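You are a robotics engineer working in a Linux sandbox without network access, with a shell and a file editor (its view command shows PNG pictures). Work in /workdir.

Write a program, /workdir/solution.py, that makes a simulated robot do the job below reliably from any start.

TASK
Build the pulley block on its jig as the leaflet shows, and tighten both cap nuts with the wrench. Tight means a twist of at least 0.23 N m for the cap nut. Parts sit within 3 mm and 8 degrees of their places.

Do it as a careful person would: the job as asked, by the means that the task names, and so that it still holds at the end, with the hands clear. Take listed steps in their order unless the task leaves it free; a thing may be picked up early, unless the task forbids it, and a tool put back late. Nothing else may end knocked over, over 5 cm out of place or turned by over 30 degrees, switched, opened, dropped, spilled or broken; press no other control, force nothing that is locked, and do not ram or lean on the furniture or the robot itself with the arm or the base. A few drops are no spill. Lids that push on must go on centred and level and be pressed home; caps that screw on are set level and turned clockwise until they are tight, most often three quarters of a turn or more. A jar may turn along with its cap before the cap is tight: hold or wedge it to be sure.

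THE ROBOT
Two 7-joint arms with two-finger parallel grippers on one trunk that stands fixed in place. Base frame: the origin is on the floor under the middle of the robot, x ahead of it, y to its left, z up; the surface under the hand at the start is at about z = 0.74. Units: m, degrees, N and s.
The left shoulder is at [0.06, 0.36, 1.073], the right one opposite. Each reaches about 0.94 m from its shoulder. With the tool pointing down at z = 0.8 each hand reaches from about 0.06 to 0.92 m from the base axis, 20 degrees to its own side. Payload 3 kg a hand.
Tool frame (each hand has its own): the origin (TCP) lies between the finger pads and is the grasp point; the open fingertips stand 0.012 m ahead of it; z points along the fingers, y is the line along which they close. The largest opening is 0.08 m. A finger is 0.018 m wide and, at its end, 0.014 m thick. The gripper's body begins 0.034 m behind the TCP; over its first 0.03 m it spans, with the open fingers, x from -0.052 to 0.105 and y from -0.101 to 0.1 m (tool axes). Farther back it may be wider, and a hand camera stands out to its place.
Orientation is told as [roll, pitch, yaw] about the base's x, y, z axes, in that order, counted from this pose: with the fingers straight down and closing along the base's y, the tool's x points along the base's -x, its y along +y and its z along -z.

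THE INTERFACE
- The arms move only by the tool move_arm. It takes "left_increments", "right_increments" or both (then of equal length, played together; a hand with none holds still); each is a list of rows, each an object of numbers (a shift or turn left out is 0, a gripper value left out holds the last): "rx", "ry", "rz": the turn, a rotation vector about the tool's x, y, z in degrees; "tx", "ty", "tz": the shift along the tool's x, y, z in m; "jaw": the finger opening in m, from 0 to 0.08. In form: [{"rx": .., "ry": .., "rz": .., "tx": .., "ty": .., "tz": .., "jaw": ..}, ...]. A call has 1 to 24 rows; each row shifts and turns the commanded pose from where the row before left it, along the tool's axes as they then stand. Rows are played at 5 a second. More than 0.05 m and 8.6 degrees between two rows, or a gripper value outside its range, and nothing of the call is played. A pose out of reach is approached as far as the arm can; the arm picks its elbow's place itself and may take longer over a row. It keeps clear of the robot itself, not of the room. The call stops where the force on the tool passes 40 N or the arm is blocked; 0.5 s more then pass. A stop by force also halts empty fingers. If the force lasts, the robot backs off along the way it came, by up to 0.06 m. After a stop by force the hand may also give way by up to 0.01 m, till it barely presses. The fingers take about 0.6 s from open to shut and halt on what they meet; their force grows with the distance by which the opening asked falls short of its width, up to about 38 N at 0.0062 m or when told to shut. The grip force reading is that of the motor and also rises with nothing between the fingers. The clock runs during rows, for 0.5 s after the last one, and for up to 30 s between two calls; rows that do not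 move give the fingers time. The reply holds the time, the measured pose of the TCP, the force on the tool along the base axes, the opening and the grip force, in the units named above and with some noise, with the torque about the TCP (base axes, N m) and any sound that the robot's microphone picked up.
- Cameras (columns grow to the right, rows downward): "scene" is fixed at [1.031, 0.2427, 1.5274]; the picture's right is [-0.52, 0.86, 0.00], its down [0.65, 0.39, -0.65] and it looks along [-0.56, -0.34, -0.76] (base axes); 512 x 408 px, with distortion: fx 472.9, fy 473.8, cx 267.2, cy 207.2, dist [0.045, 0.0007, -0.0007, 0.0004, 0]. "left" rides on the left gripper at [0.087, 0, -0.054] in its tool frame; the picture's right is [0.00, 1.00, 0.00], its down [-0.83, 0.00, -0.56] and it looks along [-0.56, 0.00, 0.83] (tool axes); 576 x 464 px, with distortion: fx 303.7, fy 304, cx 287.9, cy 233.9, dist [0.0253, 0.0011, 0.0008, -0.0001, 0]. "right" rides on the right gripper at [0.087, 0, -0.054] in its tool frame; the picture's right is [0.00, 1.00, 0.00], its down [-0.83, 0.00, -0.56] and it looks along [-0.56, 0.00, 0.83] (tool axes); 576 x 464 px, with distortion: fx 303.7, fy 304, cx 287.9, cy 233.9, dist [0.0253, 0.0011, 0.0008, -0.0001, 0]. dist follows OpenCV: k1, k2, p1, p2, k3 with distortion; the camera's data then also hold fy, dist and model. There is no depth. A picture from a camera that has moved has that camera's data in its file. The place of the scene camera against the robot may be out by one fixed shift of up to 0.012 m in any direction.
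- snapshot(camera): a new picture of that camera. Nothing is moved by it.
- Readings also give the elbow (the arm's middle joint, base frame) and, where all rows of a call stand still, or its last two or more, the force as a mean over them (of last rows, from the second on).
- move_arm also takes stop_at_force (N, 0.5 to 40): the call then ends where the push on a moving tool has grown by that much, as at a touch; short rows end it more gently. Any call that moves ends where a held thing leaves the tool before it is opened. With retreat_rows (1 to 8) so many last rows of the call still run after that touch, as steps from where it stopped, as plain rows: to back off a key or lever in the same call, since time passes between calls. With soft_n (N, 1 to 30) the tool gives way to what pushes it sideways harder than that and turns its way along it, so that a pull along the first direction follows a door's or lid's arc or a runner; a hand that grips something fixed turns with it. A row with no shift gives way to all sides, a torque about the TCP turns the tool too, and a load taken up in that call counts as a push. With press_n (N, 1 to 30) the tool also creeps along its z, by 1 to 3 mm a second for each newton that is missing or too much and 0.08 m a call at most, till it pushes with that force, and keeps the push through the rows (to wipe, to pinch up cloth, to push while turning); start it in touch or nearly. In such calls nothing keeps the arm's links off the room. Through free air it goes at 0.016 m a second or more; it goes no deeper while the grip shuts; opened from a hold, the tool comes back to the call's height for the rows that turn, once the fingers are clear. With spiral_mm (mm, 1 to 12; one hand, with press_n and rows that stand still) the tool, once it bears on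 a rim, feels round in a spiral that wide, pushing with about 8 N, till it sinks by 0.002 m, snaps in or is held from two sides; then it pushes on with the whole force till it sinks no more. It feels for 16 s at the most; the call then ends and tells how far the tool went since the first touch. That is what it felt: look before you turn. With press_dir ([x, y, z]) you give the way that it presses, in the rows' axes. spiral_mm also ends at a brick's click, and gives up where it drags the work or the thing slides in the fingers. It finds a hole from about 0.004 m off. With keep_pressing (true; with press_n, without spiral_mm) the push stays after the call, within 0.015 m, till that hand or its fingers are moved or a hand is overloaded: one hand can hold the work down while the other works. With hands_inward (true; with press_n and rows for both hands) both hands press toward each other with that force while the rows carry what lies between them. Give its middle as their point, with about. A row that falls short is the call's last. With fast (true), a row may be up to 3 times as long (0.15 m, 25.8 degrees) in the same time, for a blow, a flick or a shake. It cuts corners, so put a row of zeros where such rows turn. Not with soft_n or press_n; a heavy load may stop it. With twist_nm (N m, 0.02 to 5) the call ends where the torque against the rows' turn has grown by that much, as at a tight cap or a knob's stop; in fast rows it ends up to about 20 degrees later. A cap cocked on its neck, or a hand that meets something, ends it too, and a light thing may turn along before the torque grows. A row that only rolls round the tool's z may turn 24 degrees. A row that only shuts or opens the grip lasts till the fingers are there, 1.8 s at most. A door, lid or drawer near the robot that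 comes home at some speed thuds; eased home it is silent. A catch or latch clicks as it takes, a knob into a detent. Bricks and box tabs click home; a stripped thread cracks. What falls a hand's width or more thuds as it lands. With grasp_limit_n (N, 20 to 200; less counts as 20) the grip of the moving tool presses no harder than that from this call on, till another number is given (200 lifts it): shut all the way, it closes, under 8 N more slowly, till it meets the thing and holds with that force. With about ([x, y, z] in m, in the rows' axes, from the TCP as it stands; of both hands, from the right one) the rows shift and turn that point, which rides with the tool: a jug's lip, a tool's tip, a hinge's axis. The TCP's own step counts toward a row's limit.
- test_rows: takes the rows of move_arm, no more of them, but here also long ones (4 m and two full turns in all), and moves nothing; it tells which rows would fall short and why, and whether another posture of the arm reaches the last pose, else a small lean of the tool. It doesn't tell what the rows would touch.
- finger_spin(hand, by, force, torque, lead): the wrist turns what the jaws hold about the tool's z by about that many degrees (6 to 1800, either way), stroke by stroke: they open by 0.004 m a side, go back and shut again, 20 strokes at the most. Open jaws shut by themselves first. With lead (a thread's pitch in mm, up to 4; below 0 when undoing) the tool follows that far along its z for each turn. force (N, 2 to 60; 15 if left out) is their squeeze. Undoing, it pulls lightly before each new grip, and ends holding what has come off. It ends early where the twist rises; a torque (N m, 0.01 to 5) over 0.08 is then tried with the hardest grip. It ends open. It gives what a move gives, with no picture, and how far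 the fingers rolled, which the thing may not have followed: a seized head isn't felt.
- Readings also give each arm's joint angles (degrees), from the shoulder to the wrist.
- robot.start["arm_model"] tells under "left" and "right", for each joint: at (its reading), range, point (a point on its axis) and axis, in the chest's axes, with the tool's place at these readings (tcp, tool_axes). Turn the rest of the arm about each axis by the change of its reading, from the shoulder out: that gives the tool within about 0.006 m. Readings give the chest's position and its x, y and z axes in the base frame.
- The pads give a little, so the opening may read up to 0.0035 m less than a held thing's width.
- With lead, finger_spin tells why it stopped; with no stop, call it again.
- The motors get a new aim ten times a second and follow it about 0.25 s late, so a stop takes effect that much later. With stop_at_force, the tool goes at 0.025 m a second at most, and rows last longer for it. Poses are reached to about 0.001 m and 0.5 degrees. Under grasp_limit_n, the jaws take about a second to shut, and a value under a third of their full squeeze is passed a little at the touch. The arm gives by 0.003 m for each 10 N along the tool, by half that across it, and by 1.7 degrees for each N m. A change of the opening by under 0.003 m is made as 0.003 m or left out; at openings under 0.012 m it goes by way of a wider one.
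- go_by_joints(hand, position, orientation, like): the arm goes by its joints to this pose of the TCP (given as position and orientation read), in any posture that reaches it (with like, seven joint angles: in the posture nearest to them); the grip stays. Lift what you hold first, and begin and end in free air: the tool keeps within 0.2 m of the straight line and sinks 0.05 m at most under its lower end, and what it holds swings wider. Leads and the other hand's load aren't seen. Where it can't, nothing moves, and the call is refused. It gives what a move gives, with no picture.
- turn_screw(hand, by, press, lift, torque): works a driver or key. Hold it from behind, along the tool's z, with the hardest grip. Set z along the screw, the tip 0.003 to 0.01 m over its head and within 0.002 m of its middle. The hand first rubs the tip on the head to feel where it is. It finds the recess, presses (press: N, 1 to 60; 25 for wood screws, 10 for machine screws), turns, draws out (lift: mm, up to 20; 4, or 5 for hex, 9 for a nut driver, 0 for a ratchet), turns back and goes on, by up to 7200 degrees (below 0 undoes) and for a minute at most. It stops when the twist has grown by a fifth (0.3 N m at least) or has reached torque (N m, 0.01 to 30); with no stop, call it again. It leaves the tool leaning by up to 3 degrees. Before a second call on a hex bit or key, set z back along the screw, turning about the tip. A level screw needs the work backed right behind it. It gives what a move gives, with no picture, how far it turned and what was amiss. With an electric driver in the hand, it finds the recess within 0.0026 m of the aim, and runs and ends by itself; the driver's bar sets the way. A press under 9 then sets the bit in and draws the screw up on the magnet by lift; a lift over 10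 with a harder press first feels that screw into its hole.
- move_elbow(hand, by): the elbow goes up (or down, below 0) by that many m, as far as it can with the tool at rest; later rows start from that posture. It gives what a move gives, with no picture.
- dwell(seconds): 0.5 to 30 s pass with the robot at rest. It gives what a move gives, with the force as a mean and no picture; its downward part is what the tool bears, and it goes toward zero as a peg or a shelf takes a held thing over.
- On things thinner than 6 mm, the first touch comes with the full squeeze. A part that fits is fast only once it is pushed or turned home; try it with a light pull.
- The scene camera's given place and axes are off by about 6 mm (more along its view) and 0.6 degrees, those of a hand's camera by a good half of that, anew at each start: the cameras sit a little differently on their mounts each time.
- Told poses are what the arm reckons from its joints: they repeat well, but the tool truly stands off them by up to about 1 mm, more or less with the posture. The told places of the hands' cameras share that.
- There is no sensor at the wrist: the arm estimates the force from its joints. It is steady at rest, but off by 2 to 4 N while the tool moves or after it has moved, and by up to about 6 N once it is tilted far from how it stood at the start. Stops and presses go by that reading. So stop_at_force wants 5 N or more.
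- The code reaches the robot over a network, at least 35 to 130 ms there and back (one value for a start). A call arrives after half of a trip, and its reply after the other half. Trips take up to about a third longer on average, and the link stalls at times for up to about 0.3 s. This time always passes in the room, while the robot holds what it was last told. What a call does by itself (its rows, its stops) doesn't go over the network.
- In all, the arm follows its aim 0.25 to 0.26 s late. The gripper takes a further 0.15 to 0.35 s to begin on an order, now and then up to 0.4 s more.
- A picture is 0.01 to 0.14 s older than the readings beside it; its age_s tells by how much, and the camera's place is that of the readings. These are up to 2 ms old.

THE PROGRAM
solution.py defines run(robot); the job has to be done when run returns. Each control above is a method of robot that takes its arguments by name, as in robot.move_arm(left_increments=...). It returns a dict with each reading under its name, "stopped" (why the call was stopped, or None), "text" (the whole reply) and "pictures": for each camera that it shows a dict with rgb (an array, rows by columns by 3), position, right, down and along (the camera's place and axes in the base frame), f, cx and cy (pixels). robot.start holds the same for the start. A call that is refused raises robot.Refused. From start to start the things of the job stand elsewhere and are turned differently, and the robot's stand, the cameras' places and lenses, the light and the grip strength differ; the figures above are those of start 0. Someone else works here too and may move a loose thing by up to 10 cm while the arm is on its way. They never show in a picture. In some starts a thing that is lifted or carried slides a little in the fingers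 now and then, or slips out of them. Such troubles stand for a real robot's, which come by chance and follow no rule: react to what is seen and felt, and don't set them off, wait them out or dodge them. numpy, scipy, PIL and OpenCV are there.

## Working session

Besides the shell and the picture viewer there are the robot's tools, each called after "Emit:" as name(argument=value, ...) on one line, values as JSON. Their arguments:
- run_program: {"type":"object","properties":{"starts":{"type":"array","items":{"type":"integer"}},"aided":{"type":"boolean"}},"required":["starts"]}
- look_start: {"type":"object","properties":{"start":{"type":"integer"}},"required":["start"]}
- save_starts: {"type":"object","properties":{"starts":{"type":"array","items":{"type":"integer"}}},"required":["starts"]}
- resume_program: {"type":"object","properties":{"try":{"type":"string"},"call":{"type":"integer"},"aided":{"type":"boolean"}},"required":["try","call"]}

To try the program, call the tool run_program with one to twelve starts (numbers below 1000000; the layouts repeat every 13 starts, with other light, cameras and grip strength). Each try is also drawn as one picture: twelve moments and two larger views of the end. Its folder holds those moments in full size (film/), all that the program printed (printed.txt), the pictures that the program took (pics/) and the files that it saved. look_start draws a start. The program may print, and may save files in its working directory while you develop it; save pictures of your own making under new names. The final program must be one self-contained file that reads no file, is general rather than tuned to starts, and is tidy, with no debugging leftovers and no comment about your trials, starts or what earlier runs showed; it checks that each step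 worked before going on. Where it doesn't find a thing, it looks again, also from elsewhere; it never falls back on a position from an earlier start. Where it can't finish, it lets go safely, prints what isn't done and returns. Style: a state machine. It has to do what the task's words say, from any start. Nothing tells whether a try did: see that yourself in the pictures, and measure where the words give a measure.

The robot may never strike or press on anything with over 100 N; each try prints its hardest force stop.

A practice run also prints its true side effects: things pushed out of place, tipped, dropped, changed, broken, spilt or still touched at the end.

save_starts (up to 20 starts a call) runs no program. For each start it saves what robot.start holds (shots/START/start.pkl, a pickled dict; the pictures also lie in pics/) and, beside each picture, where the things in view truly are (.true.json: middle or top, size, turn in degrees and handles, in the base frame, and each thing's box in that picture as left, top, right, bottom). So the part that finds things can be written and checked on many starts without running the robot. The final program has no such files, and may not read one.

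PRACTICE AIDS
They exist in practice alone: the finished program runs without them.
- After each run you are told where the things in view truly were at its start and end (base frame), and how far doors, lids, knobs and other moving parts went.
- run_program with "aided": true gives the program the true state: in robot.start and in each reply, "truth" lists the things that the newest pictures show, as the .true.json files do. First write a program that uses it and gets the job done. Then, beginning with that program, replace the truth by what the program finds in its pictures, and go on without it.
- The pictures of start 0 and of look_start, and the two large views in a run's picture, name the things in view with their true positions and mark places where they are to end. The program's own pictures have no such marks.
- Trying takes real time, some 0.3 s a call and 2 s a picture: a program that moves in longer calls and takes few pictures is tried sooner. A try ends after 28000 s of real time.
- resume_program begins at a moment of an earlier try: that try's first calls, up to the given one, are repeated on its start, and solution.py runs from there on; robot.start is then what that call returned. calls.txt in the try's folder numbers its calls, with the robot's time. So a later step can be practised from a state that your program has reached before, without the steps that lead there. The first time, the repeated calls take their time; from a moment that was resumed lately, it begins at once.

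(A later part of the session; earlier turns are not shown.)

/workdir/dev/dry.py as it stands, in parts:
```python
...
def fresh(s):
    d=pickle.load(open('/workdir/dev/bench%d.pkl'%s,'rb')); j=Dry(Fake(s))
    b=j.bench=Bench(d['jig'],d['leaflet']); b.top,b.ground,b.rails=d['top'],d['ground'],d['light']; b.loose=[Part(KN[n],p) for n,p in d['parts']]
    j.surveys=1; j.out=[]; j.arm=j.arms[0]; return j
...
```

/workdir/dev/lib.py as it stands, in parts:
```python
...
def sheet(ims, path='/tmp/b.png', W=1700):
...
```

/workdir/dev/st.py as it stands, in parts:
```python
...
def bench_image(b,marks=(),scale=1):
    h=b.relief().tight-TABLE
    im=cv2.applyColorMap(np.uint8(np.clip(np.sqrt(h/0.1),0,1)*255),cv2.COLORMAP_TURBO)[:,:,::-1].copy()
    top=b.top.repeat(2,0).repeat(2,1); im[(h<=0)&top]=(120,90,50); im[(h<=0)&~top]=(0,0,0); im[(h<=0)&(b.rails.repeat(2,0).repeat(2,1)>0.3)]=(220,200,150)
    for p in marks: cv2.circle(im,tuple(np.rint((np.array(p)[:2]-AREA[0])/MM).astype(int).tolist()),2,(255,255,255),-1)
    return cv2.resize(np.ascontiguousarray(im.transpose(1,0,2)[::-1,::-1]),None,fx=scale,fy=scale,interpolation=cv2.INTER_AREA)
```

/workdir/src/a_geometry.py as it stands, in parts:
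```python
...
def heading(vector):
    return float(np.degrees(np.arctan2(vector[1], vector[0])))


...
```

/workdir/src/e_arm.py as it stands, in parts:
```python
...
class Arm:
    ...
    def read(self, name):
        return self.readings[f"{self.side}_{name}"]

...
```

```bash
cd /workdir && cat src/h_job.py
```

```text
# ---------------------------------------------------------------------------
# The job, as a state machine
# ---------------------------------------------------------------------------

class State(Enum):
    PREPARE = auto()    # find the jig, and how the cameras sit on the hands
    SURVEY = auto()     # map the table and find the parts
    CHOOSE = auto()     # decide which part comes next
    PLAN = auto()       # decide how to take it
    INSPECT = auto()    # look at it closely
    PICK = auto()
    CARRY = auto()      # decide where it can go with the grip as it is
    STAGE = auto()      # lay it on bare wood, to take it anew
    MOUNT = auto()      # put it on its stud
    CHECK = auto()      # see that it sits there
    SPIN = auto()       # run a nut down with the fingers
    FIT = auto()        # put the wrench on a nut
    TIGHTEN = auto()
    LIFT_OFF = auto()   # take the wrench off the nut
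    PUT_BACK = auto()   # lay the wrench where it was
    RECOVER = auto()    # get clear after a move that was hindered
    FINISH = auto()


@dataclass(frozen=True)
class Step:
    text: str
    kind: Kind
    state: State        # what is done once the part is in the hand
    stud: int = 0       # -1: the stud for the sheaves, 1: the one for the hook, 0: both
    height: float = 0   # of the part's underside above the table


STEPS = (
    Step("the sleeve on its stud", sleeve, State.MOUNT, -1, 23.5 * MM),
    Step("the first sheave on the sleeve", sheave, State.MOUNT, -1, 23.5 * MM),
    Step("the disc on the sleeve", disc, State.MOUNT, -1, 40.5 * MM),
    Step("the second sheave on the sleeve", sheave, State.MOUNT, -1, 43.5 * MM),
    Step("the first collar on its stud", collar, State.MOUNT, 1, 23.5 * MM),
    Step("the hook on its stud", hook, State.MOUNT, 1, 35.5 * MM),
    Step("the second collar on its stud", collar, State.MOUNT, 1, 48.5 * MM),
    Step("the cheek plate on both studs", plate, State.MOUNT, 0, 61 * MM),
    Step("a cap nut over the sheaves", nut, State.MOUNT, -1, 64.5 * MM),
    Step("a cap nut over the hook", nut, State.MOUNT, 1, 64.5 * MM),
    Step("tightening the nut over the hook", wrench, State.FIT, 1, 72.5 * MM),
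    Step("tightening the nut over the sheaves", wrench, State.FIT, -1, 72.5 * MM),
    Step("the wrench back in its place", wrench, State.PUT_BACK))

THREAD = 9 * MM         # a nut that is not yet screwed on stands this much over its seat
SLEEVE_GUIDES = 52 * MM     # a part that is let go below this height slides down to its seat
TORQUE = 0.7            # N m: well over what is asked, as the reading is coarse
SWING = 48              # degrees: the longest stroke of the wrench
MOST_TRIES = {State.CHOOSE: 40, State.PLAN: 40, State.CARRY: 40, State.FIT: 24, State.LIFT_OFF: 40,
              State.INSPECT: 14, State.TIGHTEN: 10}     # within one step; 8 for the other states
SURVEY_SPOTS = [(x, -0.02) for x in (0.3, 0.12, -0.06, -0.24)] + [(x, -0.19) for x in (-0.24, -0.06, 0.12, 0.3)]


def rocking(start, end, reach, angle, rows=20):
    """Small poses that go from one height to another, swaying to all sides and turning to and fro.

    The wrench's ring has hardly any play: moved straight, it catches on a nut and jams there.
    """
    return [shift(z=height) @ turn(z=30 * (row // 2)) @ shift(reach * (-1) ** row)
            @ turn(z=angle * np.sin(0.9 * row) - 30 * (row // 2))
            for row, height in enumerate(np.linspace(start, end, rows))] + [shift(z=end)]


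class Job:
    def __init__(self, robot):
        self.robot = robot
        readings = dict(robot.start)
        self.arms = [Arm(robot, side, readings) for side in ("left", "right")]
        self.arm = self.bench = None    # the arm that is at work; the other one waits at home
        self.steps, self.tries = list(STEPS), Counter()
        self.part = self.way = None     # the part that is dealt with, and how it is taken
        self.hold = None                # the tool's pose in that part's frame, while it is held
        self.inspected = self.clearing = self.tight = False
        self.surveys = 0
        self.dismissed, self.failed = [], []    # false sightings, and picks that did not work
        self.nuts, self.wrench_home = {}, None

    def run(self, state=State.PREPARE):
        while state is not State.FINISH:
            self.tries[state] += 1
            if self.tries[state] > MOST_TRIES.get(state, 8):
                break
            try:
                state = getattr(self, state.name.lower())()
            except (Hindered, self.robot.Refused) as trouble:
                print(f"{self.steps[0].text}: {trouble}")
                state = State.RECOVER
        self.finish()

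    # -- helpers --------------------------------------------------------------

    def use(self, arm):
        if self.arm not in (None, arm):
            self.arm.travel(self.arm.home, self.bench.relief())
        self.arm = arm
        if arm.jig is not None:
            self.bench.move_jig(arm.jig)

    def travel(self, goal, jaw=None):
        load = (np.zeros((0, 3)) if self.hold is None
                else apply(inverse(self.hold), self.part.kind.shape.hull))
        self.arm.travel(goal, self.bench.relief(), load, jaw)

    def look_at(self, point, distance, yaw, pitch, arms=None, jaw=WIDE_OPEN):
        """A view of a point from whichever of the arms gets it best; None if none gets one."""
        relief = self.bench.relief()
        options = [(*viewpoint(arm, point, distance, relief, yaw, pitch), arm) for arm in arms or self.arms]
        tool, cost, arm = min(options, key=lambda entry: entry[1] + 2 * (entry[2] is not self.arm))
        if not np.isfinite(cost):
            return None
        self.use(arm)
        self.travel(tool, jaw)
        return arm.look()

    def seat(self, step):
        return self.bench.jig @ shift(step.stud * STUD_SPAN, 0, step.height)

    def target(self, step):
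        if step.state is State.PUT_BACK:
            return Target(np.array([self.wrench_home @ turn(x=roll) for roll in ROLLS]), 3 * MM)
        if step.state is State.FIT:
            ring = shift(*self.seat(step)[:3, 3]) @ turn(z=heading(self.nuts[step.stud].pose[:, 0]))
            return Target(ring @ wrench.twins, 0.5 * MM, True, (0, -SWING / 2, -SWING),
                          WRENCH.hull[WRENCH.hull[:, 0] > 0.025])
        if step.kind is nut:
            return Target(shift(z=THREAD) @ self.seat(step) @ nut.twins, MM, True)
        return Target(self.seat(step) @ step.kind.twins, max(SLEEVE_GUIDES - step.height, 4 * MM), True)

    def last_step(self, kind):
        """The last of the steps that mount this kind, and the bench as it will be before it."""
        index = max(k for k, step in enumerate(self.steps) if step.kind is kind)
        return self.steps[index], self.bench.with_mounted(
            [Part(step.kind, self.seat(step)) for step in self.steps[:index]])

    def is_hemmed_in(self, part):
        """Whether the block, as it grows, would make a part hard to take."""
        if part.kind is wrench or apart(part.pose, self.bench.jig) > 0.16:
            return False
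        now, later = (min((way.cost for way in picks(self.arms, part, bench, False)), default=np.inf)
                      for bench in (self.bench, self.last_step(part.kind)[1]))
        return later > now + 1

    def is_holding(self):
        return -self.way.grip.give < self.arm.opening - self.way.grip.width < 2.5 * MM

    def see_hold(self, screens=(), view=None, finder=find_in_hand):
        """Finds how the part lies in the fingers. Returns how far it has moved in them."""
        kind, before = self.part.kind, self.hold
        if not self.is_holding():
            raise Hindered(f"the {kind.name} has left the fingers")
        hold, share = finder(view or self.arm.look(), kind, before, screens)
        if share < 0.25:
            self.way.firm = False
            return np.inf
        self.hold = hold
        return np.linalg.norm(apply(inverse(hold), kind.shape.hull)
                              - apply(inverse(before), kind.shape.hull), axis=1).max()

    def placings(self, target):
        return placings(self.arm, self.hold, self.way.grip.width, target, self.bench.relief())

    def let_go(self):
        self.part.pose = self.arm.tool @ inverse(self.hold)
        self.hold = None
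        self.arm.set_jaw(self.way.grip.width + PLAY)
        self.arm.rise(25 * MM)

    def lay_down(self, pose):
        self.travel(shift(z=15 * MM) @ pose @ self.hold)
        self.see_hold()
        self.arm.settle(shift(z=15 * MM) @ pose @ self.hold)
        self.arm.feel((pose @ self.hold)[2, 3] - 1.5 * MM)
        self.let_go()
        self.part.pose, self.inspected = pose, False
        self.bench.loose.append(self.part)

    def step_done(self):
        self.steps.pop(0)
        self.tries.clear()
        self.failed.clear()
        return State.CHOOSE

    # -- states ---------------------------------------------------------------

    def prepare(self):
        for arm in self.arms:
            raised = shift(z=arm.home[2, 3] - arm.tool[2, 3]) @ arm.tool
            arm.follow(paced([arm.tool, raised]))
            arm.follow(paced(arm.route(arm.home)))
        self.arm = None
        picture = self.robot.snapshot(camera="scene")["pictures"]["scene"]
        views = [View(picture, told_camera(picture))]
        jig = find_jig(views)
        if jig is None:
            for arm in self.arms:
                arm.follow(paced(arm.route(shift(0.25, -0.6 * arm.home[1, 3]) @ arm.home @ turn(y=-20))))
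                views.append(arm.look())
                arm.follow(paced(arm.route(arm.home)))
            jig = find_jig(views[1:])
        if jig is None:
            return State.PREPARE
        leaflet = find_leaflet(Mosaic(views, [(JIG, jig)]), jig)
        self.bench = Bench(jig, jig @ shift(y=0.1) if leaflet is None else leaflet)
        for arm in self.arms:
            views = [self.look_at(apply(self.bench.jig, 0.03 * UP), 0.19, yaw, 0, [arm], jaw)
                     for yaw, jaw in ((-45, 0.08), (5, 0.055), (55, 0.035), (105, 0.08))]
            if all(views):
                mount, jig, share = calibrate(views, self.bench.jig)
                if share > 0.6:
                    arm.mount, arm.jig = mount, jig
                    self.use(arm)
        if all(arm.jig is not None for arm in self.arms):
            return State.SURVEY
        if self.tries[State.PREPARE] < 3:
            return State.PREPARE
        self.arms = [arm for arm in self.arms if arm.jig is not None]
        return State.SURVEY if self.arms else State.FINISH

    def survey(self):
        yaw, offset = ((10, 0), (80, 0.06), (-45, -0.06))[self.surveys % 3]
        self.surveys += 1
        views = [self.look_at(apply(self.bench.jig, [x + offset, y, 0]), 0.27, yaw, 15)
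                 for x, y in SURVEY_SPOTS]
        allowed = np.min([arm.chain.stretch(Mosaic.GRID) for arm in self.arms], axis=0) < 0.97
        for place in self.dismissed:
            allowed &= np.linalg.norm(Mosaic.GRID - place[:2], axis=-1) > 0.012
        kinds = [step.kind for step in self.steps if step.state is State.MOUNT] + [wrench]
        self.bench.update(list(filter(None, views)), kinds, allowed)
        return State.CHOOSE

    def choose(self):
        if not self.steps:
            return State.FINISH
        if self.hold is not None:
            return State.CARRY
        parts = sorted((part for part in self.bench.loose if part.kind is self.steps[0].kind),
                       key=lambda part: apart(part.pose, self.bench.jig))
        if not parts:
            self.dismissed.clear()
            return State.SURVEY
        hemmed_in = [part for part in self.bench.loose
                     if self.steps[0] is STEPS[0] and self.tries[State.PICK] < 4 and self.is_hemmed_in(part)]
        self.part, self.clearing, self.inspected = (hemmed_in + parts)[0], bool(hemmed_in), False
        return State.PLAN

    def plan(self):
        part, target = self.part, self.target(self.steps[0])

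        def ranked(firm):
            ways = picks(self.arms, part, self.bench, firm)
            for way in ways:
                way.cost += 0.7 * (way.arm is not self.arm) + 3 * sum(
                    np.linalg.norm(step_between(way.tool, tool) / np.repeat([8 * MM, 20], 3)) < 1
                    for tool in self.failed)
            return sorted(ways, key=lambda way: way.cost)

        direct = not self.clearing and direct_pick(ranked(target.firm), part, target,
                                                   self.bench.relief(without=part))
        self.way = direct or next(iter(ranked(False)), None)
        if not self.inspected:
            return State.INSPECT
        return State.PICK if self.way else State.SURVEY

    def inspect(self):
        part, kind = self.part, self.part.kind
        arms = [self.way.arm] if self.way else self.arms
        views = list(filter(None, (self.look_at(part.middle, 0.14 + 0.6 * kind.reach, yaw, 10, arms)
                                   for yaw in (-60, 30, 120))))
        near = np.linalg.norm(Mosaic.GRID - part.middle[:2], axis=-1) < 0.045
        found = views and sightings(Mosaic(views, self.bench.bodies(without=part)), kind, near, 1,
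                                    kind.share)
        if not found:
            self.dismissed.append(part.middle)
            return State.SURVEY
        part.pose, self.inspected = found[0].pose, True
        self.bench.update_around(part, views)
        return State.PLAN

    def pick(self):
        part, kind, way = self.part, self.part.kind, self.way
        self.use(way.arm)
        arm, opening = way.arm, way.grip.width + PLAY
        top = apply(part.pose, kind.shape.hull)[:, 2].max()
        hover = max(top + 12 * MM - apply(way.tool, hand_points(opening))[:, 2].min(), 0)
        self.travel(shift(z=hover) @ way.tool, opening)
        pose, share = refine([arm.look()], kind, part.pose, self.bench.bodies(without=part), 3 * MM, 3)
        if share < 0.75 * kind.share:
            self.inspected = False
            return State.INSPECT
        arm.settle(shift(z=hover) @ way.tool)
        if arm.feel(way.tool[2, 3] - 0.5 * MM, 4 * MM) > 5 * MM:
            self.failed.append(way.tool)
            raise Hindered(f"the hand met something on its way down to the {kind.name}")
        arm.set_jaw(0)
        hold = inverse(part.pose) @ arm.tool
        offset = apply(inverse(arm.tool), (part.pose @ way.grip.frame)[:3, 3])[1]
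        if not self.is_holding() or not arm.rise(12 * MM, pace=4 * MM, stop_at_force=15):
            self.failed.append(way.tool)
            raise Hindered(f"the {kind.name} did not come up")
        self.hold = hold @ shift(y=offset)
        self.bench.loose.remove(part)
        if kind is wrench and self.wrench_home is None:
            self.wrench_home = part.pose
        self.see_hold()
        return State.CARRY

    def carry(self):
        target = self.target(self.steps[0])
        slipped = np.linalg.norm(step_between(self.way.tool, self.part.pose @ self.hold)[3:])
        firm = self.way.firm and slipped < 14 and camera_gap(self.arm, self.part.kind, self.hold) > 0.026
        if self.clearing or (target.firm and not firm) or not self.placings(target):
            return State.STAGE
        return self.steps[0].state

    def stage(self):
        step, bench = self.last_step(self.part.kind) if self.clearing else (self.steps[0], self.bench)
        ends = self.placings(Target(bench.free_poses(self.part.kind, self.arms)))
        if not ends:
            return State.STAGE
        self.lay_down(stopover(ends, self.arms, self.part, self.target(step), bench))
        return State.CHOOSE if self.clearing else State.PLAN

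    def mount(self):
        arm = self.arm
        _, seat, lift = self.placings(self.target(self.steps[0]))[0]
        over = shift(z=TABLE + STUD_TOP + 5 * MM - seat[2, 3]) @ seat
        self.travel(over @ self.hold)
        if self.see_hold() > 3 * MM:
            return State.CARRY
        arm.settle(over @ self.hold)
        height = (seat @ self.hold)[2, 3] + max(lift, 0 if self.part.kind is nut else MM)
        if arm.feel(height) > 3 * MM:
            arm.play([{}] * 3, press_n=8, spiral_mm=3, press_dir=list(-arm.tool[2, :3]))
            arm.feel(height)
        if arm.tool[2, 3] - height > 3 * MM or self.see_hold(self.bench.assembly()) > 3 * MM:
            arm.rise((over @ self.hold)[2, 3] - arm.tool[2, 3] + 5 * MM)
            return State.CARRY
        self.let_go()
        self.part.pose = seat
        self.bench.mounted.append(self.part)
        return State.CHECK

    def see_on_stud(self, seat):
        """Looks at the part that was mounted last. False if it doesn't show on its stud."""
        part, views = self.part, []
        for yaw in (0, 110, -70):
            views += filter(None, [self.look_at(apply(seat, part.kind.centre), 0.14 + 0.5 * part.kind.reach,
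                                                yaw, 0)])
            if len(views) >= 2:
                pose, share = find_on_stud(views, part.kind, seat, self.bench.assembly(without=part))
                if share > 0.6 * part.kind.share:
                    part.pose = pose
                    return True
        return False

    def check(self):
        part, seat = self.part, self.part.pose
        seen = self.see_on_stud(seat)
        miss = step_between(seat, part.pose)
        if seen and abs(miss[2]) < 3 * MM and (part.kind is not hook or abs(miss[5]) < 4):
            return State.SPIN if part.kind is nut else self.step_done()
        self.bench.mounted.remove(part)
        self.bench.loose.append(part)
        self.inspected = True
        return State.PLAN if seen else State.SURVEY

    def spin(self):
        part, seat = self.part, self.seat(self.steps[0])
        tools = shift(*seat[:2, 3], part.pose[2, 3] + 14.5 * MM) @ twins(15) @ DOWN
        relief = self.bench.relief()
        costs = np.array([awkwardness(arm, tools, relief, 0.04) + (arm is not self.arm)
                          + abs(arm.chain.wrist_roll(tools) + 45) / 200 for arm in self.arms])
        which, yaw = np.unravel_index(costs.argmin(), costs.shape)
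        self.use(self.arms[which])
        arm, tool = self.arm, tools[yaw]
        tool[:2, 3] = self.seat(self.steps[0])[:2, 3]
        self.travel(shift(z=25 * MM) @ tool, 0.03)
        arm.settle(shift(z=25 * MM) @ tool)
        arm.feel(tool[2, 3])
        stops = 0
        for _ in range(9):
            stopped = arm.call("finger_spin", hand=arm.side, by=1200, force=15, torque=0.07, lead=1.5)
            stops = stops + 1 if stopped and arm.readings["fingers rolled"] < 45 else 0
            if stops == 2:
                break
        arm.rise(30 * MM)
        seat = self.seat(self.steps[0])
        if not self.see_on_stud(seat):
            self.bench.mounted.remove(part)
            return State.SURVEY
        if part.pose[2, 3] - seat[2, 3] > 2.5 * MM:
            return State.SPIN
        part.pose = shift(*seat[:3, 3]) @ turn(z=heading(part.pose[:, 0]))
        self.nuts[self.steps[0].stud] = part
        return self.step_done()

    def ring_height(self):
        """How far the wrench's ring is seen above its place on the nut; inf if it is not over it."""
        seen = np.isfinite(self.see_hold(self.bench.assembly(), finder=find_pivoted))
        miss = (self.arm.tool @ inverse(self.hold) - self.seat(self.steps[0]))[:3, 3]
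        return miss[2] if seen and np.linalg.norm(miss[:2]) < 2 * MM else np.inf

    def fit(self):
        arm, step = self.arm, self.steps[0]
        part, ring = self.nuts[step.stud], self.placings(self.target(step))[0][1]
        self.travel(shift(z=22 * MM) @ ring @ self.hold)
        view = arm.look()
        if self.see_hold(view=view) > 3 * MM:
            return State.CARRY
        pose = find_through_ring(view, part.pose, view.tool @ inverse(self.hold))
        miss = wrap(heading(pose[:, 0]) - heading(ring[:, 0]), 60)
        part.pose = part.pose @ turn(z=wrap(heading(pose[:, 0]) - heading(part.pose[:, 0])))
        if abs(miss) > 6:
            return State.CARRY
        ring = shift(*pose[:2, 3], ring[2, 3]) @ turn(z=heading(ring[:, 0]) + miss)
        arm.settle(shift(z=15 * MM) @ ring @ self.hold)
        for start, end, reach, deep_enough in ((12.8, 8.8, 0.9, 12), (8, 0.5, 0.3, 4)):
            arm.follow([ring @ sway @ self.hold for sway in rocking(start * MM, end * MM, reach * MM, 2)])
            if self.ring_height() > deep_enough * MM:
                return State.LIFT_OFF
        return State.TIGHTEN

    def tighten(self):
        arm, part = self.arm, self.nuts[self.steps[0].stud]
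        axis = shift(*(arm.tool @ inverse(self.hold))[:3, 3])

        def twist():
            lever = arm.tool[:3, 3] - axis[:3, 3]
            return arm.read("ft_torque")[2] + np.cross(lever, arm.read("wrist_force"))[2]

        def swing(angle):
            return arm.slide(axis @ turn(z=angle) @ inverse(axis) @ arm.tool)

        start, first, twists = heading(arm.tool[:, 1]), twist(), [0.0]
        while min(twists[-2:]) < TORQUE and wrap(start - heading(arm.tool[:, 1])) < SWING and swing(-3):
            twists.append(twist() - first)
        self.tight = min(twists[-2:]) >= TORQUE and self.ring_height() < 5 * MM
        part.pose = part.pose @ turn(z=wrap(heading(arm.tool[:, 1]) - start))
        swing(2 + 2 * np.clip(twists[-1], 0, 1.5))
        return State.LIFT_OFF

    def lift_off(self):
        arm = self.arm
        pose = arm.tool @ inverse(self.hold)
        ring = shift(*pose[:3, 3]) @ turn(z=heading(pose[:, 0]))
        arm.follow([ring @ sway @ self.hold for sway in rocking(0, 6 * MM, 0.5 * MM, 1.5)])
        if self.ring_height() < 15 * MM:
            return State.LIFT_OFF
        arm.rise(12 * MM, pace=4 * MM)
        self.see_hold()
        tight, self.tight = self.tight, False
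        return self.step_done() if tight else State.CARRY

    def put_back(self):
        part = self.part
        self.lay_down(self.placings(self.target(self.steps[0]))[0][1])
        part.pose = self.wrench_home
        views = list(filter(None, (self.look_at(part.middle, 0.2, yaw, 10) for yaw in (0, 90))))
        pose, share = refine(views, wrench, part.pose, self.bench.bodies(without=part), 8 * MM, 5)
        return self.step_done() if share > 0.75 * wrench.share else State.SURVEY

    def recover(self):
        if self.arm is None:
            return State.PREPARE
        if self.hold is not None and self.is_holding():
            self.arm.rise(20 * MM)
            return State.CARRY
        self.hold = None
        self.arm.set_jaw(self.arm.opening + PLAY)
        self.arm.rise(40 * MM)
        return State.SURVEY if self.surveys else State.PREPARE

    def set_aside(self):
        """Lays what is still held on bare wood."""
        for _, pose, _ in self.placings(Target(self.bench.free_poses(self.part.kind, self.arms)))[:1]:
            self.lay_down(pose)

    def go_home(self):
        if self.hold is not None:
            self.let_go()
        self.travel(self.arm.home)

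    def finish(self):
        for action, is_due in ((self.set_aside, self.hold is not None), (self.go_home, self.arm)):
            try:
                if is_due:
                    action()
            except (Hindered, self.robot.Refused) as trouble:
                print(f"While leaving off: {trouble}")
        for step in self.steps:
            print(f"Not done: {step.text}")
        if not self.steps:
            print("The pulley block is built and both nuts are tight.")


def run(robot):
    Job(robot).run()
```

```bash
cd /workdir && for f in dev/hook.py dev/mk.sh dev/lg.sh dev/res.py dev/st.py dev/dry.py dev/sv.py /tmp/sub.py; do echo "#### $f"; cat $f; done; cp /tmp/sub.py dev/sub.py
```

```text
#### dev/hook.py


# ---- dev hook ----
import pickle as _pk, time as _tm, traceback as _tb
_log = open('log.txt', 'w'); _jlog = open('joints.txt', 'w'); _n = [0]; _tag = ['']; _calls = [0]; _job = [None]; _truth = [None]; _t = [0]
def LOG(*a):
    with np.printoptions(precision=2, suppress=True, linewidth=200):
        print(*[round(float(x), 2) if isinstance(x, (float, np.floating)) else x for x in a], file=_log, flush=True)
def P6(T):
    return None if T is None else '(%.1f %.1f %.1f y%.1f t%.1f)' % (*(T[:3, 3] * 1000 - [0, 0, 740]), heading(T[:, 0]), tilt_of(T))
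def D6(a, b): return step_between(a, b) * [1e3, 1e3, 1e3, 1, 1, 1]
_View_init = View.__init__
def _vinit(self, picture, camera, tool=None, opening=None):
    _View_init(self, picture, camera, tool, opening); self.n = _n[0]
    p = {k: v for k, v in picture.items() if k != 'rgb'}
    p['png'] = cv2.imencode('.png', np.asarray(picture['rgb']))[1]
    j = _job[0]
    _pk.dump(dict(pic=p, camera=camera, tool=tool, opening=opening, tag=_tag[0], truth=_truth[0], hold=j.hold, part=j.part and (j.part.kind.name, j.part.pose),
                  jig=j.bench and j.bench.jig, mounted=j.bench and [(q.kind.name, q.pose) for q in j.bench.mounted], loose=j.bench and [(q.kind.name, q.pose) for q in j.bench.loose]), open('v%03d.pkl' % _n[0], 'wb')); _n[0] += 1
View.__init__ = _vinit
class _Robot:
    def __init__(s, r): s._r = r
    def __getattr__(s, k):
        f = getattr(s._r, k)
        if k in ('start', 'Refused'): return f
        def g(**kw):
            r = f(**kw); _calls[0] += 1; _t[0] = r.get('time_s', _t[0])
            if k == 'snapshot': _truth[0] = r.get('truth')
            else: print(_calls[0], k, *[r.get(h + x) for h in ('left', 'right') for x in ('_position', '_orientation', '_joint angles', '_elbow')], file=_jlog, flush=True)
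            odd = [l for l in r['text'].split('\n') if l and not l.startswith(('left_', 'right_', 'chest', 'time_s', 'hardest press', 'stops so', 'left joints', 'right joints', 'picture'))]
            if odd and k != 'snapshot': LOG('      !', _calls[0], k, [a for a in kw if 'incr' not in a][:1], ' | '.join(odd).split('; the commanded')[0].replace('the force on the tool changed by as much as was asked', 'touch')[:230])
            return r
        return g
def _true(kind, p):
    c = [t for t in _truth[0] or [] if kind.name.split()[-1] in t['name']]
    if not c: return ''
    t = min(c, key=lambda t: np.linalg.norm(np.array(t['centre']) - p))
    return 'true%s y%s t%s' % (np.round((np.array(t['centre']) - p) * 1e3).astype(int).tolist(), t.get('yaw'), t.get('tilt'))
def _wrap(name, say):
    f = globals()[name]
    def g(*a, **k):
        r = f(*a, **k); say(r, *a, **k); return r
    globals()[name] = g
_wrap('calibrate', lambda r, v, j: LOG('   cal', D6(CAMERA_MOUNT, r[0]), P6(r[1]), r[2]))
_wrap('find_in_hand', lambda r, v, kind, hold, *a: LOG('   hand v%d' % v.n, D6(EYE, inverse(r[0]) @ hold @ EYE)[3:], 'mid', (apply(inverse(r[0]), kind.centre) - apply(inverse(hold), kind.centre)) * 1e3, 'sh', r[1], 'w', v.opening * 1e3, _true(kind, apply(v.tool @ inverse(r[0]), kind.centre))))
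_wrap('find_on_stud', lambda r, v, kind, seat, *a: LOG('   stud v%d' % v[-1].n, D6(seat, r[0]), 'sh', r[1], _true(kind, apply(r[0], kind.centre))))
_wrap('sightings', lambda r, m, kind, *a: _tag[0] == 'inspect' and LOG('   seen v%d' % m.views[-1].n, [(P6(p.pose), _true(kind, p.middle)) for p in r]))
_wrap('refine', lambda r, v, kind, pose, *a: _tag[0] in ('pick', 'put_back') and LOG('   refine v%d' % v[-1].n, (r[0][:3, 3] - pose[:3, 3]) * 1e3, D6(pose, r[0])[3:], 'sh', r[1], _true(kind, apply(r[0], kind.centre))))
_wrap('find_through_ring', lambda r, v, pose, w: LOG('   through v%d' % v.n, D6(pose, r), P6(r), _true(nut, apply(r, nut.centre))))
_rh = Job.ring_height
def _r(self):
    r = _rh(self); LOG('   ring', r * 1e3, P6(self.arm.tool @ inverse(self.hold)), np.array(self.arm.read('wrist_force')), np.array(self.arm.read('ft_torque')), _true(nut, self.seat(self.steps[0])[:3, 3])); return r
Job.ring_height = _r
_feel = Arm.feel
def _f(self, *a):
    r = _feel(self, *a); LOG('   feel short', r * 1e3, P6(self.tool), np.array(self.read('wrist_force'))); return r
Arm.feel = _f
def _state(name):
    f = getattr(Job, name)
    def g(self):
        _tag[0] = name; _job[0] = self; t = _tm.process_time()
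        if name not in ('choose', 'plan', 'carry'): LOG(name.upper(), self.part.kind.name if self.part else '', 'call', _calls[0], 't%d' % _t[0], 'v%d' % _n[0])
        if name == 'choose' and self.bench and self.hold is None and self.steps:
            b = self.bench
            _pk.dump(dict(jig=b.jig, leaflet=b.leaflet, top=b.top, ground=b.ground, light=b.rails, parts=[(p.kind.name, p.pose) for p in b.loose], mounted=[(p.kind.name, p.pose) for p in b.mounted],
                          arms=[(a.side, a.mount, a.jig) for a in self.arms], arm=self.arm.side, steps=len(self.steps), nuts={k: b.mounted.index(v) for k, v in self.nuts.items()}, home=self.wrench_home), open('c%04d.pkl' % _calls[0], 'wb'))
        try: r = f(self)
        except Exception as e:
            LOG('   EXC', repr(e), '' if isinstance(e, Hindered) else _tb.format_exc()); raise
        if name == 'plan' and self.inspected: LOG('   plan', self.way and (self.way.arm.side, P6(self.way.tool), round(self.way.cost, 1), self.way.firm), 'clearing' * self.clearing)
        if name == 'survey': LOG('   loose', [(p.kind.name[-4:], *np.round(p.middle[:2] * 1e3).astype(int).tolist()) for p in self.bench.loose])
        if _tm.process_time() - t > 25: LOG('   cpu', _tm.process_time() - t, 'MB', __import__('resource').getrusage(0).ru_maxrss // 1024)
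        return r
    setattr(Job, name, g)
for _s in State: _state(_s.name.lower())
def run(robot):
    Job(_Robot(robot)).run()
#### dev/mk.sh
#!/bin/bash
cd /workdir; cat src/[a-z]_*.py dev/hook.py $1 > solution.py; python -m py_compile solution.py
#### dev/lg.sh
#!/bin/bash
sed 's/np.float64//g; s/np.True_/T/; s/np.False_/F/; s/  */ /g' /workdir/runs/$1/log.txt | cut -c1-${2:-190}
#### dev/res.py


import glob as _glob
_KN = {k.name: k for k in KINDS}
def restore(robot, run, c, v=None):
    """A Job as it was at the CHOOSE at call c; with v, holding what view v holds."""
    d = _glob.glob('/workdir/runs/%s*' % run)[0]; s = _pk.load(open(d + '/c%04d.pkl' % c, 'rb'))
    st = robot.start
    if 'arm_model' not in st: st['arm_model'] = _pk.load(open('/workdir/shots/0/start.pkl', 'rb'))['arm_model']
    j = Job(_Robot(robot)); _job[0] = j
    b = j.bench = Bench(s['jig'], s['leaflet']); b.top, b.ground, b.rails = s['top'], s['ground'], s['light']
    b.loose = [Part(_KN[n], p) for n, p in s['parts']]; b.mounted = [Part(_KN[n], p) for n, p in s['mounted']]
    for a, (side, mount, jig) in zip(j.arms, s['arms']):
        a.mount, a.jig = mount, jig
        if side == s['arm']: j.arm = a
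    j.steps = list(STEPS[len(STEPS) - s['steps']:]); j.nuts = {k: b.mounted[i] for k, i in s['nuts'].items()}; j.wrench_home = s['home']; j.surveys = 1
    if v is not None:
        w = _pk.load(open(d + '/v%03d.pkl' % v, 'rb')); kind = _KN[w['part'][0]]
        j.arm = min(j.arms, key=lambda a: -np.linalg.norm(a.tool[:3, 3] - a.home[:3, 3])); b.move_jig(j.arm.jig)
        j.part = min((p for p in b.loose if p.kind is kind), key=lambda p: apart(p.pose, w['part'][1])); b.loose.remove(j.part); j.part.pose = w['part'][1]
        j.hold = w['hold']; j.way = Pick(j.arm, j.part.pose @ j.hold, kind.grips[0], True, 0)
        if kind is wrench and j.wrench_home is None: j.wrench_home = j.part.pose
    return j
#### dev/st.py
exec(open('/workdir/dev/sv.py').read())
class Fake:
    class Refused(Exception): pass
    def __init__(s,n): s.start=pickle.load(open('/workdir/shots/%d/start.pkl'%(n%13),'rb'))
def job(run,c):
    d=glob.glob('/workdir/runs/%s'%run)[0]; s=pickle.load(open(d+'/c%04d.pkl'%c,'rb'))
    j=Job(Fake(int(d.split('start')[-1])))
    b=j.bench=Bench(s['jig'],s['leaflet']); b.top,b.ground,b.rails=s['top'],s['ground'],s['light']
    b.loose=[Part(KN[n],p) for n,p in s['parts']]; b.mounted=[Part(KN[n],p) for n,p in s['mounted']]
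    for a,(side,mount,jig) in zip(j.arms,s['arms']):
        a.mount,a.jig=mount,jig
        if side==s['arm']: j.arm=a
    j.steps=list(STEPS[len(STEPS)-s['steps']:]); j.nuts={k:b.mounted[i] for k,i in s['nuts'].items()}; j.wrench_home=s['home']; j.surveys=1
    return j
def bench_image(b,marks=(),scale=1):
    h=b.relief().tight-TABLE
    im=cv2.applyColorMap(np.uint8(np.clip(np.sqrt(h/0.1),0,1)*255),cv2.COLORMAP_TURBO)[:,:,::-1].copy()
    top=b.top.repeat(2,0).repeat(2,1); im[(h<=0)&top]=(120,90,50); im[(h<=0)&~top]=(0,0,0); im[(h<=0)&(b.rails.repeat(2,0).repeat(2,1)>0.3)]=(220,200,150)
    for p in marks: cv2.circle(im,tuple(np.rint((np.array(p)[:2]-AREA[0])/MM).astype(int).tolist()),2,(255,255,255),-1)
    return cv2.resize(np.ascontiguousarray(im.transpose(1,0,2)[::-1,::-1]),None,fx=scale,fy=scale,interpolation=cv2.INTER_AREA)
#### dev/dry.py
exec(open('/workdir/dev/st.py').read())
R=np.random.default_rng(1)
def fresh(s):
    d=pickle.load(open('/workdir/dev/bench%d.pkl'%s,'rb')); j=Dry(Fake(s))
    b=j.bench=Bench(d['jig'],d['leaflet']); b.top,b.ground,b.rails=d['top'],d['ground'],d['light']; b.loose=[Part(KN[n],p) for n,p in d['parts']]
    j.surveys=1; j.out=[]; j.arm=j.arms[0]; return j
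def jitter(pose,mm,deg): return shift(*R.normal(0,mm*MM,2))@about_middle(Shape(Prism(circle(1),0,1)),pose,R.normal(0,deg))
class Dry(Job):
    def inspect(s): s.inspected=True; s.part.pose=jitter(s.part.pose,0.5,0.5); return State.PLAN
    def survey(s): s.out.append('SURVEY!'); return State.CHOOSE
    def pick(s):
        s.arm=s.way.arm; s.hold=nudged(inverse(s.part.pose)@s.way.tool,R.normal(0,1,6)*[4e-4,2e-4,4e-4,.3,.3,.3]); s.bench.loose.remove(s.part)
        if s.part.kind is wrench and s.wrench_home is None: s.wrench_home=s.part.pose
        s.out.append('%s %s%.0f c%.1f'%(s.part.kind.name[-4:],s.arm.side[0],180-tilt_of(s.way.tool),s.way.cost)); return State.CARRY
    def lay_down(s,pose):
        s.out.append('LAY(%d,%d,y%d,t%d)'%(*pose[:2,3]*1e3,heading(pose[:,0]),tilt_of(pose))); s.hold=None; s.part.pose=jitter(pose,1,2); s.inspected=False; s.bench.loose.append(s.part)
    def mount(s):
        c,seat,lift=s.placings(s.target(s.steps[0]))[0]; s.part.pose=seat; s.hold=None; s.bench.mounted.append(s.part)
        if s.part.kind is nut: s.part.pose=s.seat(s.steps[0])@turn(z=R.uniform(0,60)); s.nuts[s.steps[0].stud]=s.part
        s.out.append('|'); return s.step_done()
    def fit(s):
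        c,ring,lift=s.placings(s.target(s.steps[0]))[0]; s.out.append('fit c%.1f |'%c); return s.step_done()
    def put_back(s):
        c,p,lift=s.placings(s.target(s.steps[0]))[0]; s.out.append('back t%.0f +%.0f'%(tilt_of(p),lift*1e3)); s.hold=None; return s.step_done()
    def finish(s): s.out.append('LEFT %d'%len(s.steps) if s.steps else 'OK')
if sys.argv[0].endswith('dry.py'):
    for n in map(int,sys.argv[1:]):
        t=time.time(); j=fresh(n); j.run(State.CHOOSE); print(n,' '.join(j.out),'%.0fs'%(time.time()-t),flush=True)
#### dev/sv.py
exec(open('/workdir/dev/lib.py').read())
KN={k.name:k for k in KINDS}
def lv(run,n):
    f=glob.glob('/workdir/runs/%s*/v%03d.pkl'%(run,n))[0]; v=load_v(f); v.d=pickle.load(open(f,'rb')); return v
def runs_views(run):
    d=glob.glob('/workdir/runs/%s'%run)[0]; out=[]
    for f in sorted(glob.glob(d+'/v*.pkl')):
        try: w=pickle.load(open(f,'rb'))
        except Exception: continue
        out.append((int(f[-7:-4]),w['tag'],w['part'] and w['part'][0],w['hold'] is not None))
    return out
if __name__=='__main__' and sys.argv[0].endswith('sv.py'):
    run=sys.argv[1]; ims=[]
    for n in sys.argv[2:]:
        v=lv(run,int(n)); im=v.rgb.astype(np.uint8)[::-1,::-1].copy(); cv2.putText(im,n+' '+v.tag,(5,20),0,0.6,(0,255,0),2); ims.append(im)
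    sheet(ims,W=576*min(3,len(ims)))
#### /tmp/sub.py
def sub(path, old, new):
    path='/workdir/src/'+{'a':'a_geometry','b':'b_shapes','c':'c_vision','d':'d_finding','e':'e_arm','f':'f_bench','g':'g_plan','h':'h_job'}[path]+'.py'
    s=open(path).read(); assert s.count(old)==1,(path,old,s.count(old)); open(path,'w').write(s.replace(old,new))
def between(path, start, end, new):
    p='/workdir/src/'+{'a':'a_geometry','b':'b_shapes','c':'c_vision','d':'d_finding','e':'e_arm','f':'f_bench','g':'g_plan','h':'h_job'}[path]+'.py'
    s=open(p).read(); assert s.count(start)==1,(start,s.count(start)); i=s.index(start); j=s.index(end,i) if end else len(s); open(p,'w').write(s[:i]+new+s[j:])
```

```bash
cd /workdir && cat dev/lib.py | head -80; cat > /tmp/t.py <<'E'
exec(open('/workdir/dev/dry.py').read())
ims=[]
for n in (10,4,3,8):
    j=fresh(n); im=bench_image(j.bench,[a.chain.points[0] for a in j.arms],0.6); cv2.putText(im,str(n),(5,25),0,0.9,(255,255,255),2); ims.append(im)
    print(n,j.bench.jig[:2,3],heading(j.bench.jig[:,0]))
sheet(ims,W=ims[0].shape[1]*2)
print(j.arms[0].chain.range)
E
python /tmp/t.py
```

```text
"""Loads the source parts for offline work."""
import glob, pickle, json, sys, time
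for _f in sorted(glob.glob('/workdir/src/[a-y]_*.py')):
    exec(compile(open(_f).read(), _f, 'exec'))
def read_tool(rd,h):
    return pose_of(Rotation.from_euler('xyz',rd[h+'_orientation'],degrees=True).as_matrix()@np.diag([-1.,1,-1]), rd[h+'_position'])
def overlay(view, bodies, f=3, box=None, screens=None, pad=25):
    px=[visible_edges(view,s,p,view.fingers() if screens is None else screens)[1] for s,p in bodies]
    allp=np.vstack(px)
    if box is None:
        if not len(allp): return np.zeros((10,10,3),np.uint8)
        lo=np.maximum(allp.min(0)-pad,0).astype(int); hi=np.minimum(allp.max(0)+pad,view.size).astype(int)
    else: lo,hi=np.array(box[:2]),np.array(box[2:])
    im=cv2.resize(view.rgb[lo[1]:hi[1],lo[0]:hi[0]].astype(np.uint8),None,fx=f,fy=f,interpolation=cv2.INTER_CUBIC)
    cols=[(0,255,0),(0,255,255),(255,0,255),(255,255,255),(60,120,255)]
    for k,p in enumerate(px):
        for q in p: cv2.circle(im,tuple(np.round(((q-lo+0.5)*f-0.5)*16).astype(int).tolist()),int(16*(1.0 if f>=2 else 0.6)),cols[k%5],-1,cv2.LINE_AA,4)
    return im[::-1,::-1]
def sheet(ims, path='/tmp/b.png', W=1700):
    rows=[];cur=[];w=0
    for im in ims:
        im=im[:,:W]
        if w+im.shape[1]>W: rows.append(cur);cur=[];w=0
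        cur.append(im);w+=im.shape[1]
    rows.append(cur); out=[]
    for r in rows:
        h=max(i.shape[0] for i in r); o=np.zeros((h,W,3),np.uint8);x=0
        for i in r: o[:i.shape[0],x:x+i.shape[1]]=i; x+=i.shape[1]
        out.append(o)
    cv2.imwrite(path,np.vstack(out)[:,:,::-1])
NOMINAL = pose_of(np.column_stack([[0,1,0],[-0.82708,0,-0.56208],[-0.56208,0,0.82708]]), (0.0875,0,-0.054))
def load_run4(mount):
    import re
    V=[]
    for l in open('/workdir/runs/004_start0/printed.txt'):
        m=re.match(r'v(\d+) \S+ (\[.*?\]) (\[.*?\])',l)
        if m:
            p=pickle.load(open('/workdir/runs/004_start0/v%02d.pkl'%int(m[1]),'rb'))['pic']
            tool=pose_of(told_camera(p)[:3,:3]@NOMINAL[:3,:3].T, eval(m[2]))
            V.append(View(p,tool@mount,tool,0.08))
    return V
np.set_printoptions(precision=4,suppress=True,linewidth=160)
def topdown(v,x0,x1,y0,y1,z,res=0.25e-3,T=EYE,grid=0.01):
    xs=np.arange(x0,x1,res); ys=np.arange(y1,y0,-res)
    P=np.stack([*np.meshgrid(xs,ys),np.full((len(ys),len(xs)),z)],-1)
    im=cv2.remap(v.rgb,v.project(apply(T,P)).astype(np.float32),None,cv2.INTER_CUBIC).clip(0,255).astype(np.uint8)
    if grid:
        for x in np.arange(np.ceil(x0/grid)*grid,x1,grid):
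            for y in np.arange(np.ceil(y0/grid)*grid,y1,grid):
                c=(int(round((x-x0)/res)),int(round((y1-y)/res))); cv2.circle(im,c,1,(0,255,0),-1)
            cv2.putText(im,'%d'%round(x*1000),(int((x-x0)/res)-10,10),0,0.33,(0,255,255))
        for y in np.arange(np.ceil(y0/grid)*grid,y1,grid): cv2.putText(im,'%d'%round(y*1000),(0,int((y1-y)/res)+3),0,0.33,(0,255,255))
    return im
from scipy.optimize import least_squares
def fit_shape(build, p0, sig, V, spans=(6,4,3,2,2), verbose=True):
    """build(p dict) -> (list of (shape,pose), mount or None)"""
    names=list(p0); x=np.array([p0[k] for k in names],float); x0=x.copy(); sg=np.array([sig.get(k,sig.get('*',1.0)) for k in names])
    def allpts(x):
        bodies,mount=build(dict(zip(names,x))); out=[]
        for v,eye in zip(V,eyes):
            cam=v.camera if mount is None else v.tool@mount
            for s,p in bodies:
                p=p(v) if callable(p) else p
                pts,ways=s.edges(apply(inverse(p),eye)); out.append((v,cam,s,p,pts,ways))
        return out
    for span in spans:
        bodies,mount=build(dict(zip(names,x)))
        if mount is not None:
            for v in V: v.camera=v.tool@mount
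        eyes=[v.camera[:3,3].copy() for v in V]
        meas=[]
        for v,cam,s,p,pts,ways in allpts(x):
            P=apply(p,pts); px=v.project(P); runs=v.project(apply(p,pts+ways*MM))-px
            keep=v.inside(px)&(np.linalg.norm(runs,axis=1)>0.1)
            others=[(s2,p2(v) if callable(p2) else p2) for s2,p2 in bodies]
            keep[keep]=~hidden(P[keep],cam[:3,3],others+([] if callable(bodies[0][1]) else v.fingers()))
            if not keep.any(): meas.append((keep,np.zeros((0,2)),np.zeros(0),np.zeros(0))); continue
            n=unit(runs[keep,::-1]*[1,-1]); off,cl=nearest_edges(v,px[keep],n,span)
            meas.append((keep,n,(px[keep]*n).sum(1)+off,cl))
        def res(x):
10 [0.7399 0.0199] -179.84710155486403
4 [ 0.7804 -0.1099] -89.96344850086005
3 [0.59   0.0183] 179.79567866516436
8 [ 0.6394 -0.1294] 179.9291258807649
[[-164.  164.]
 [ -99.   99.]
 [-164.  164.]
 [   6.  174.]
 [-164.  164.]
 [ -33.  179.]
 [-209.  119.]]
```

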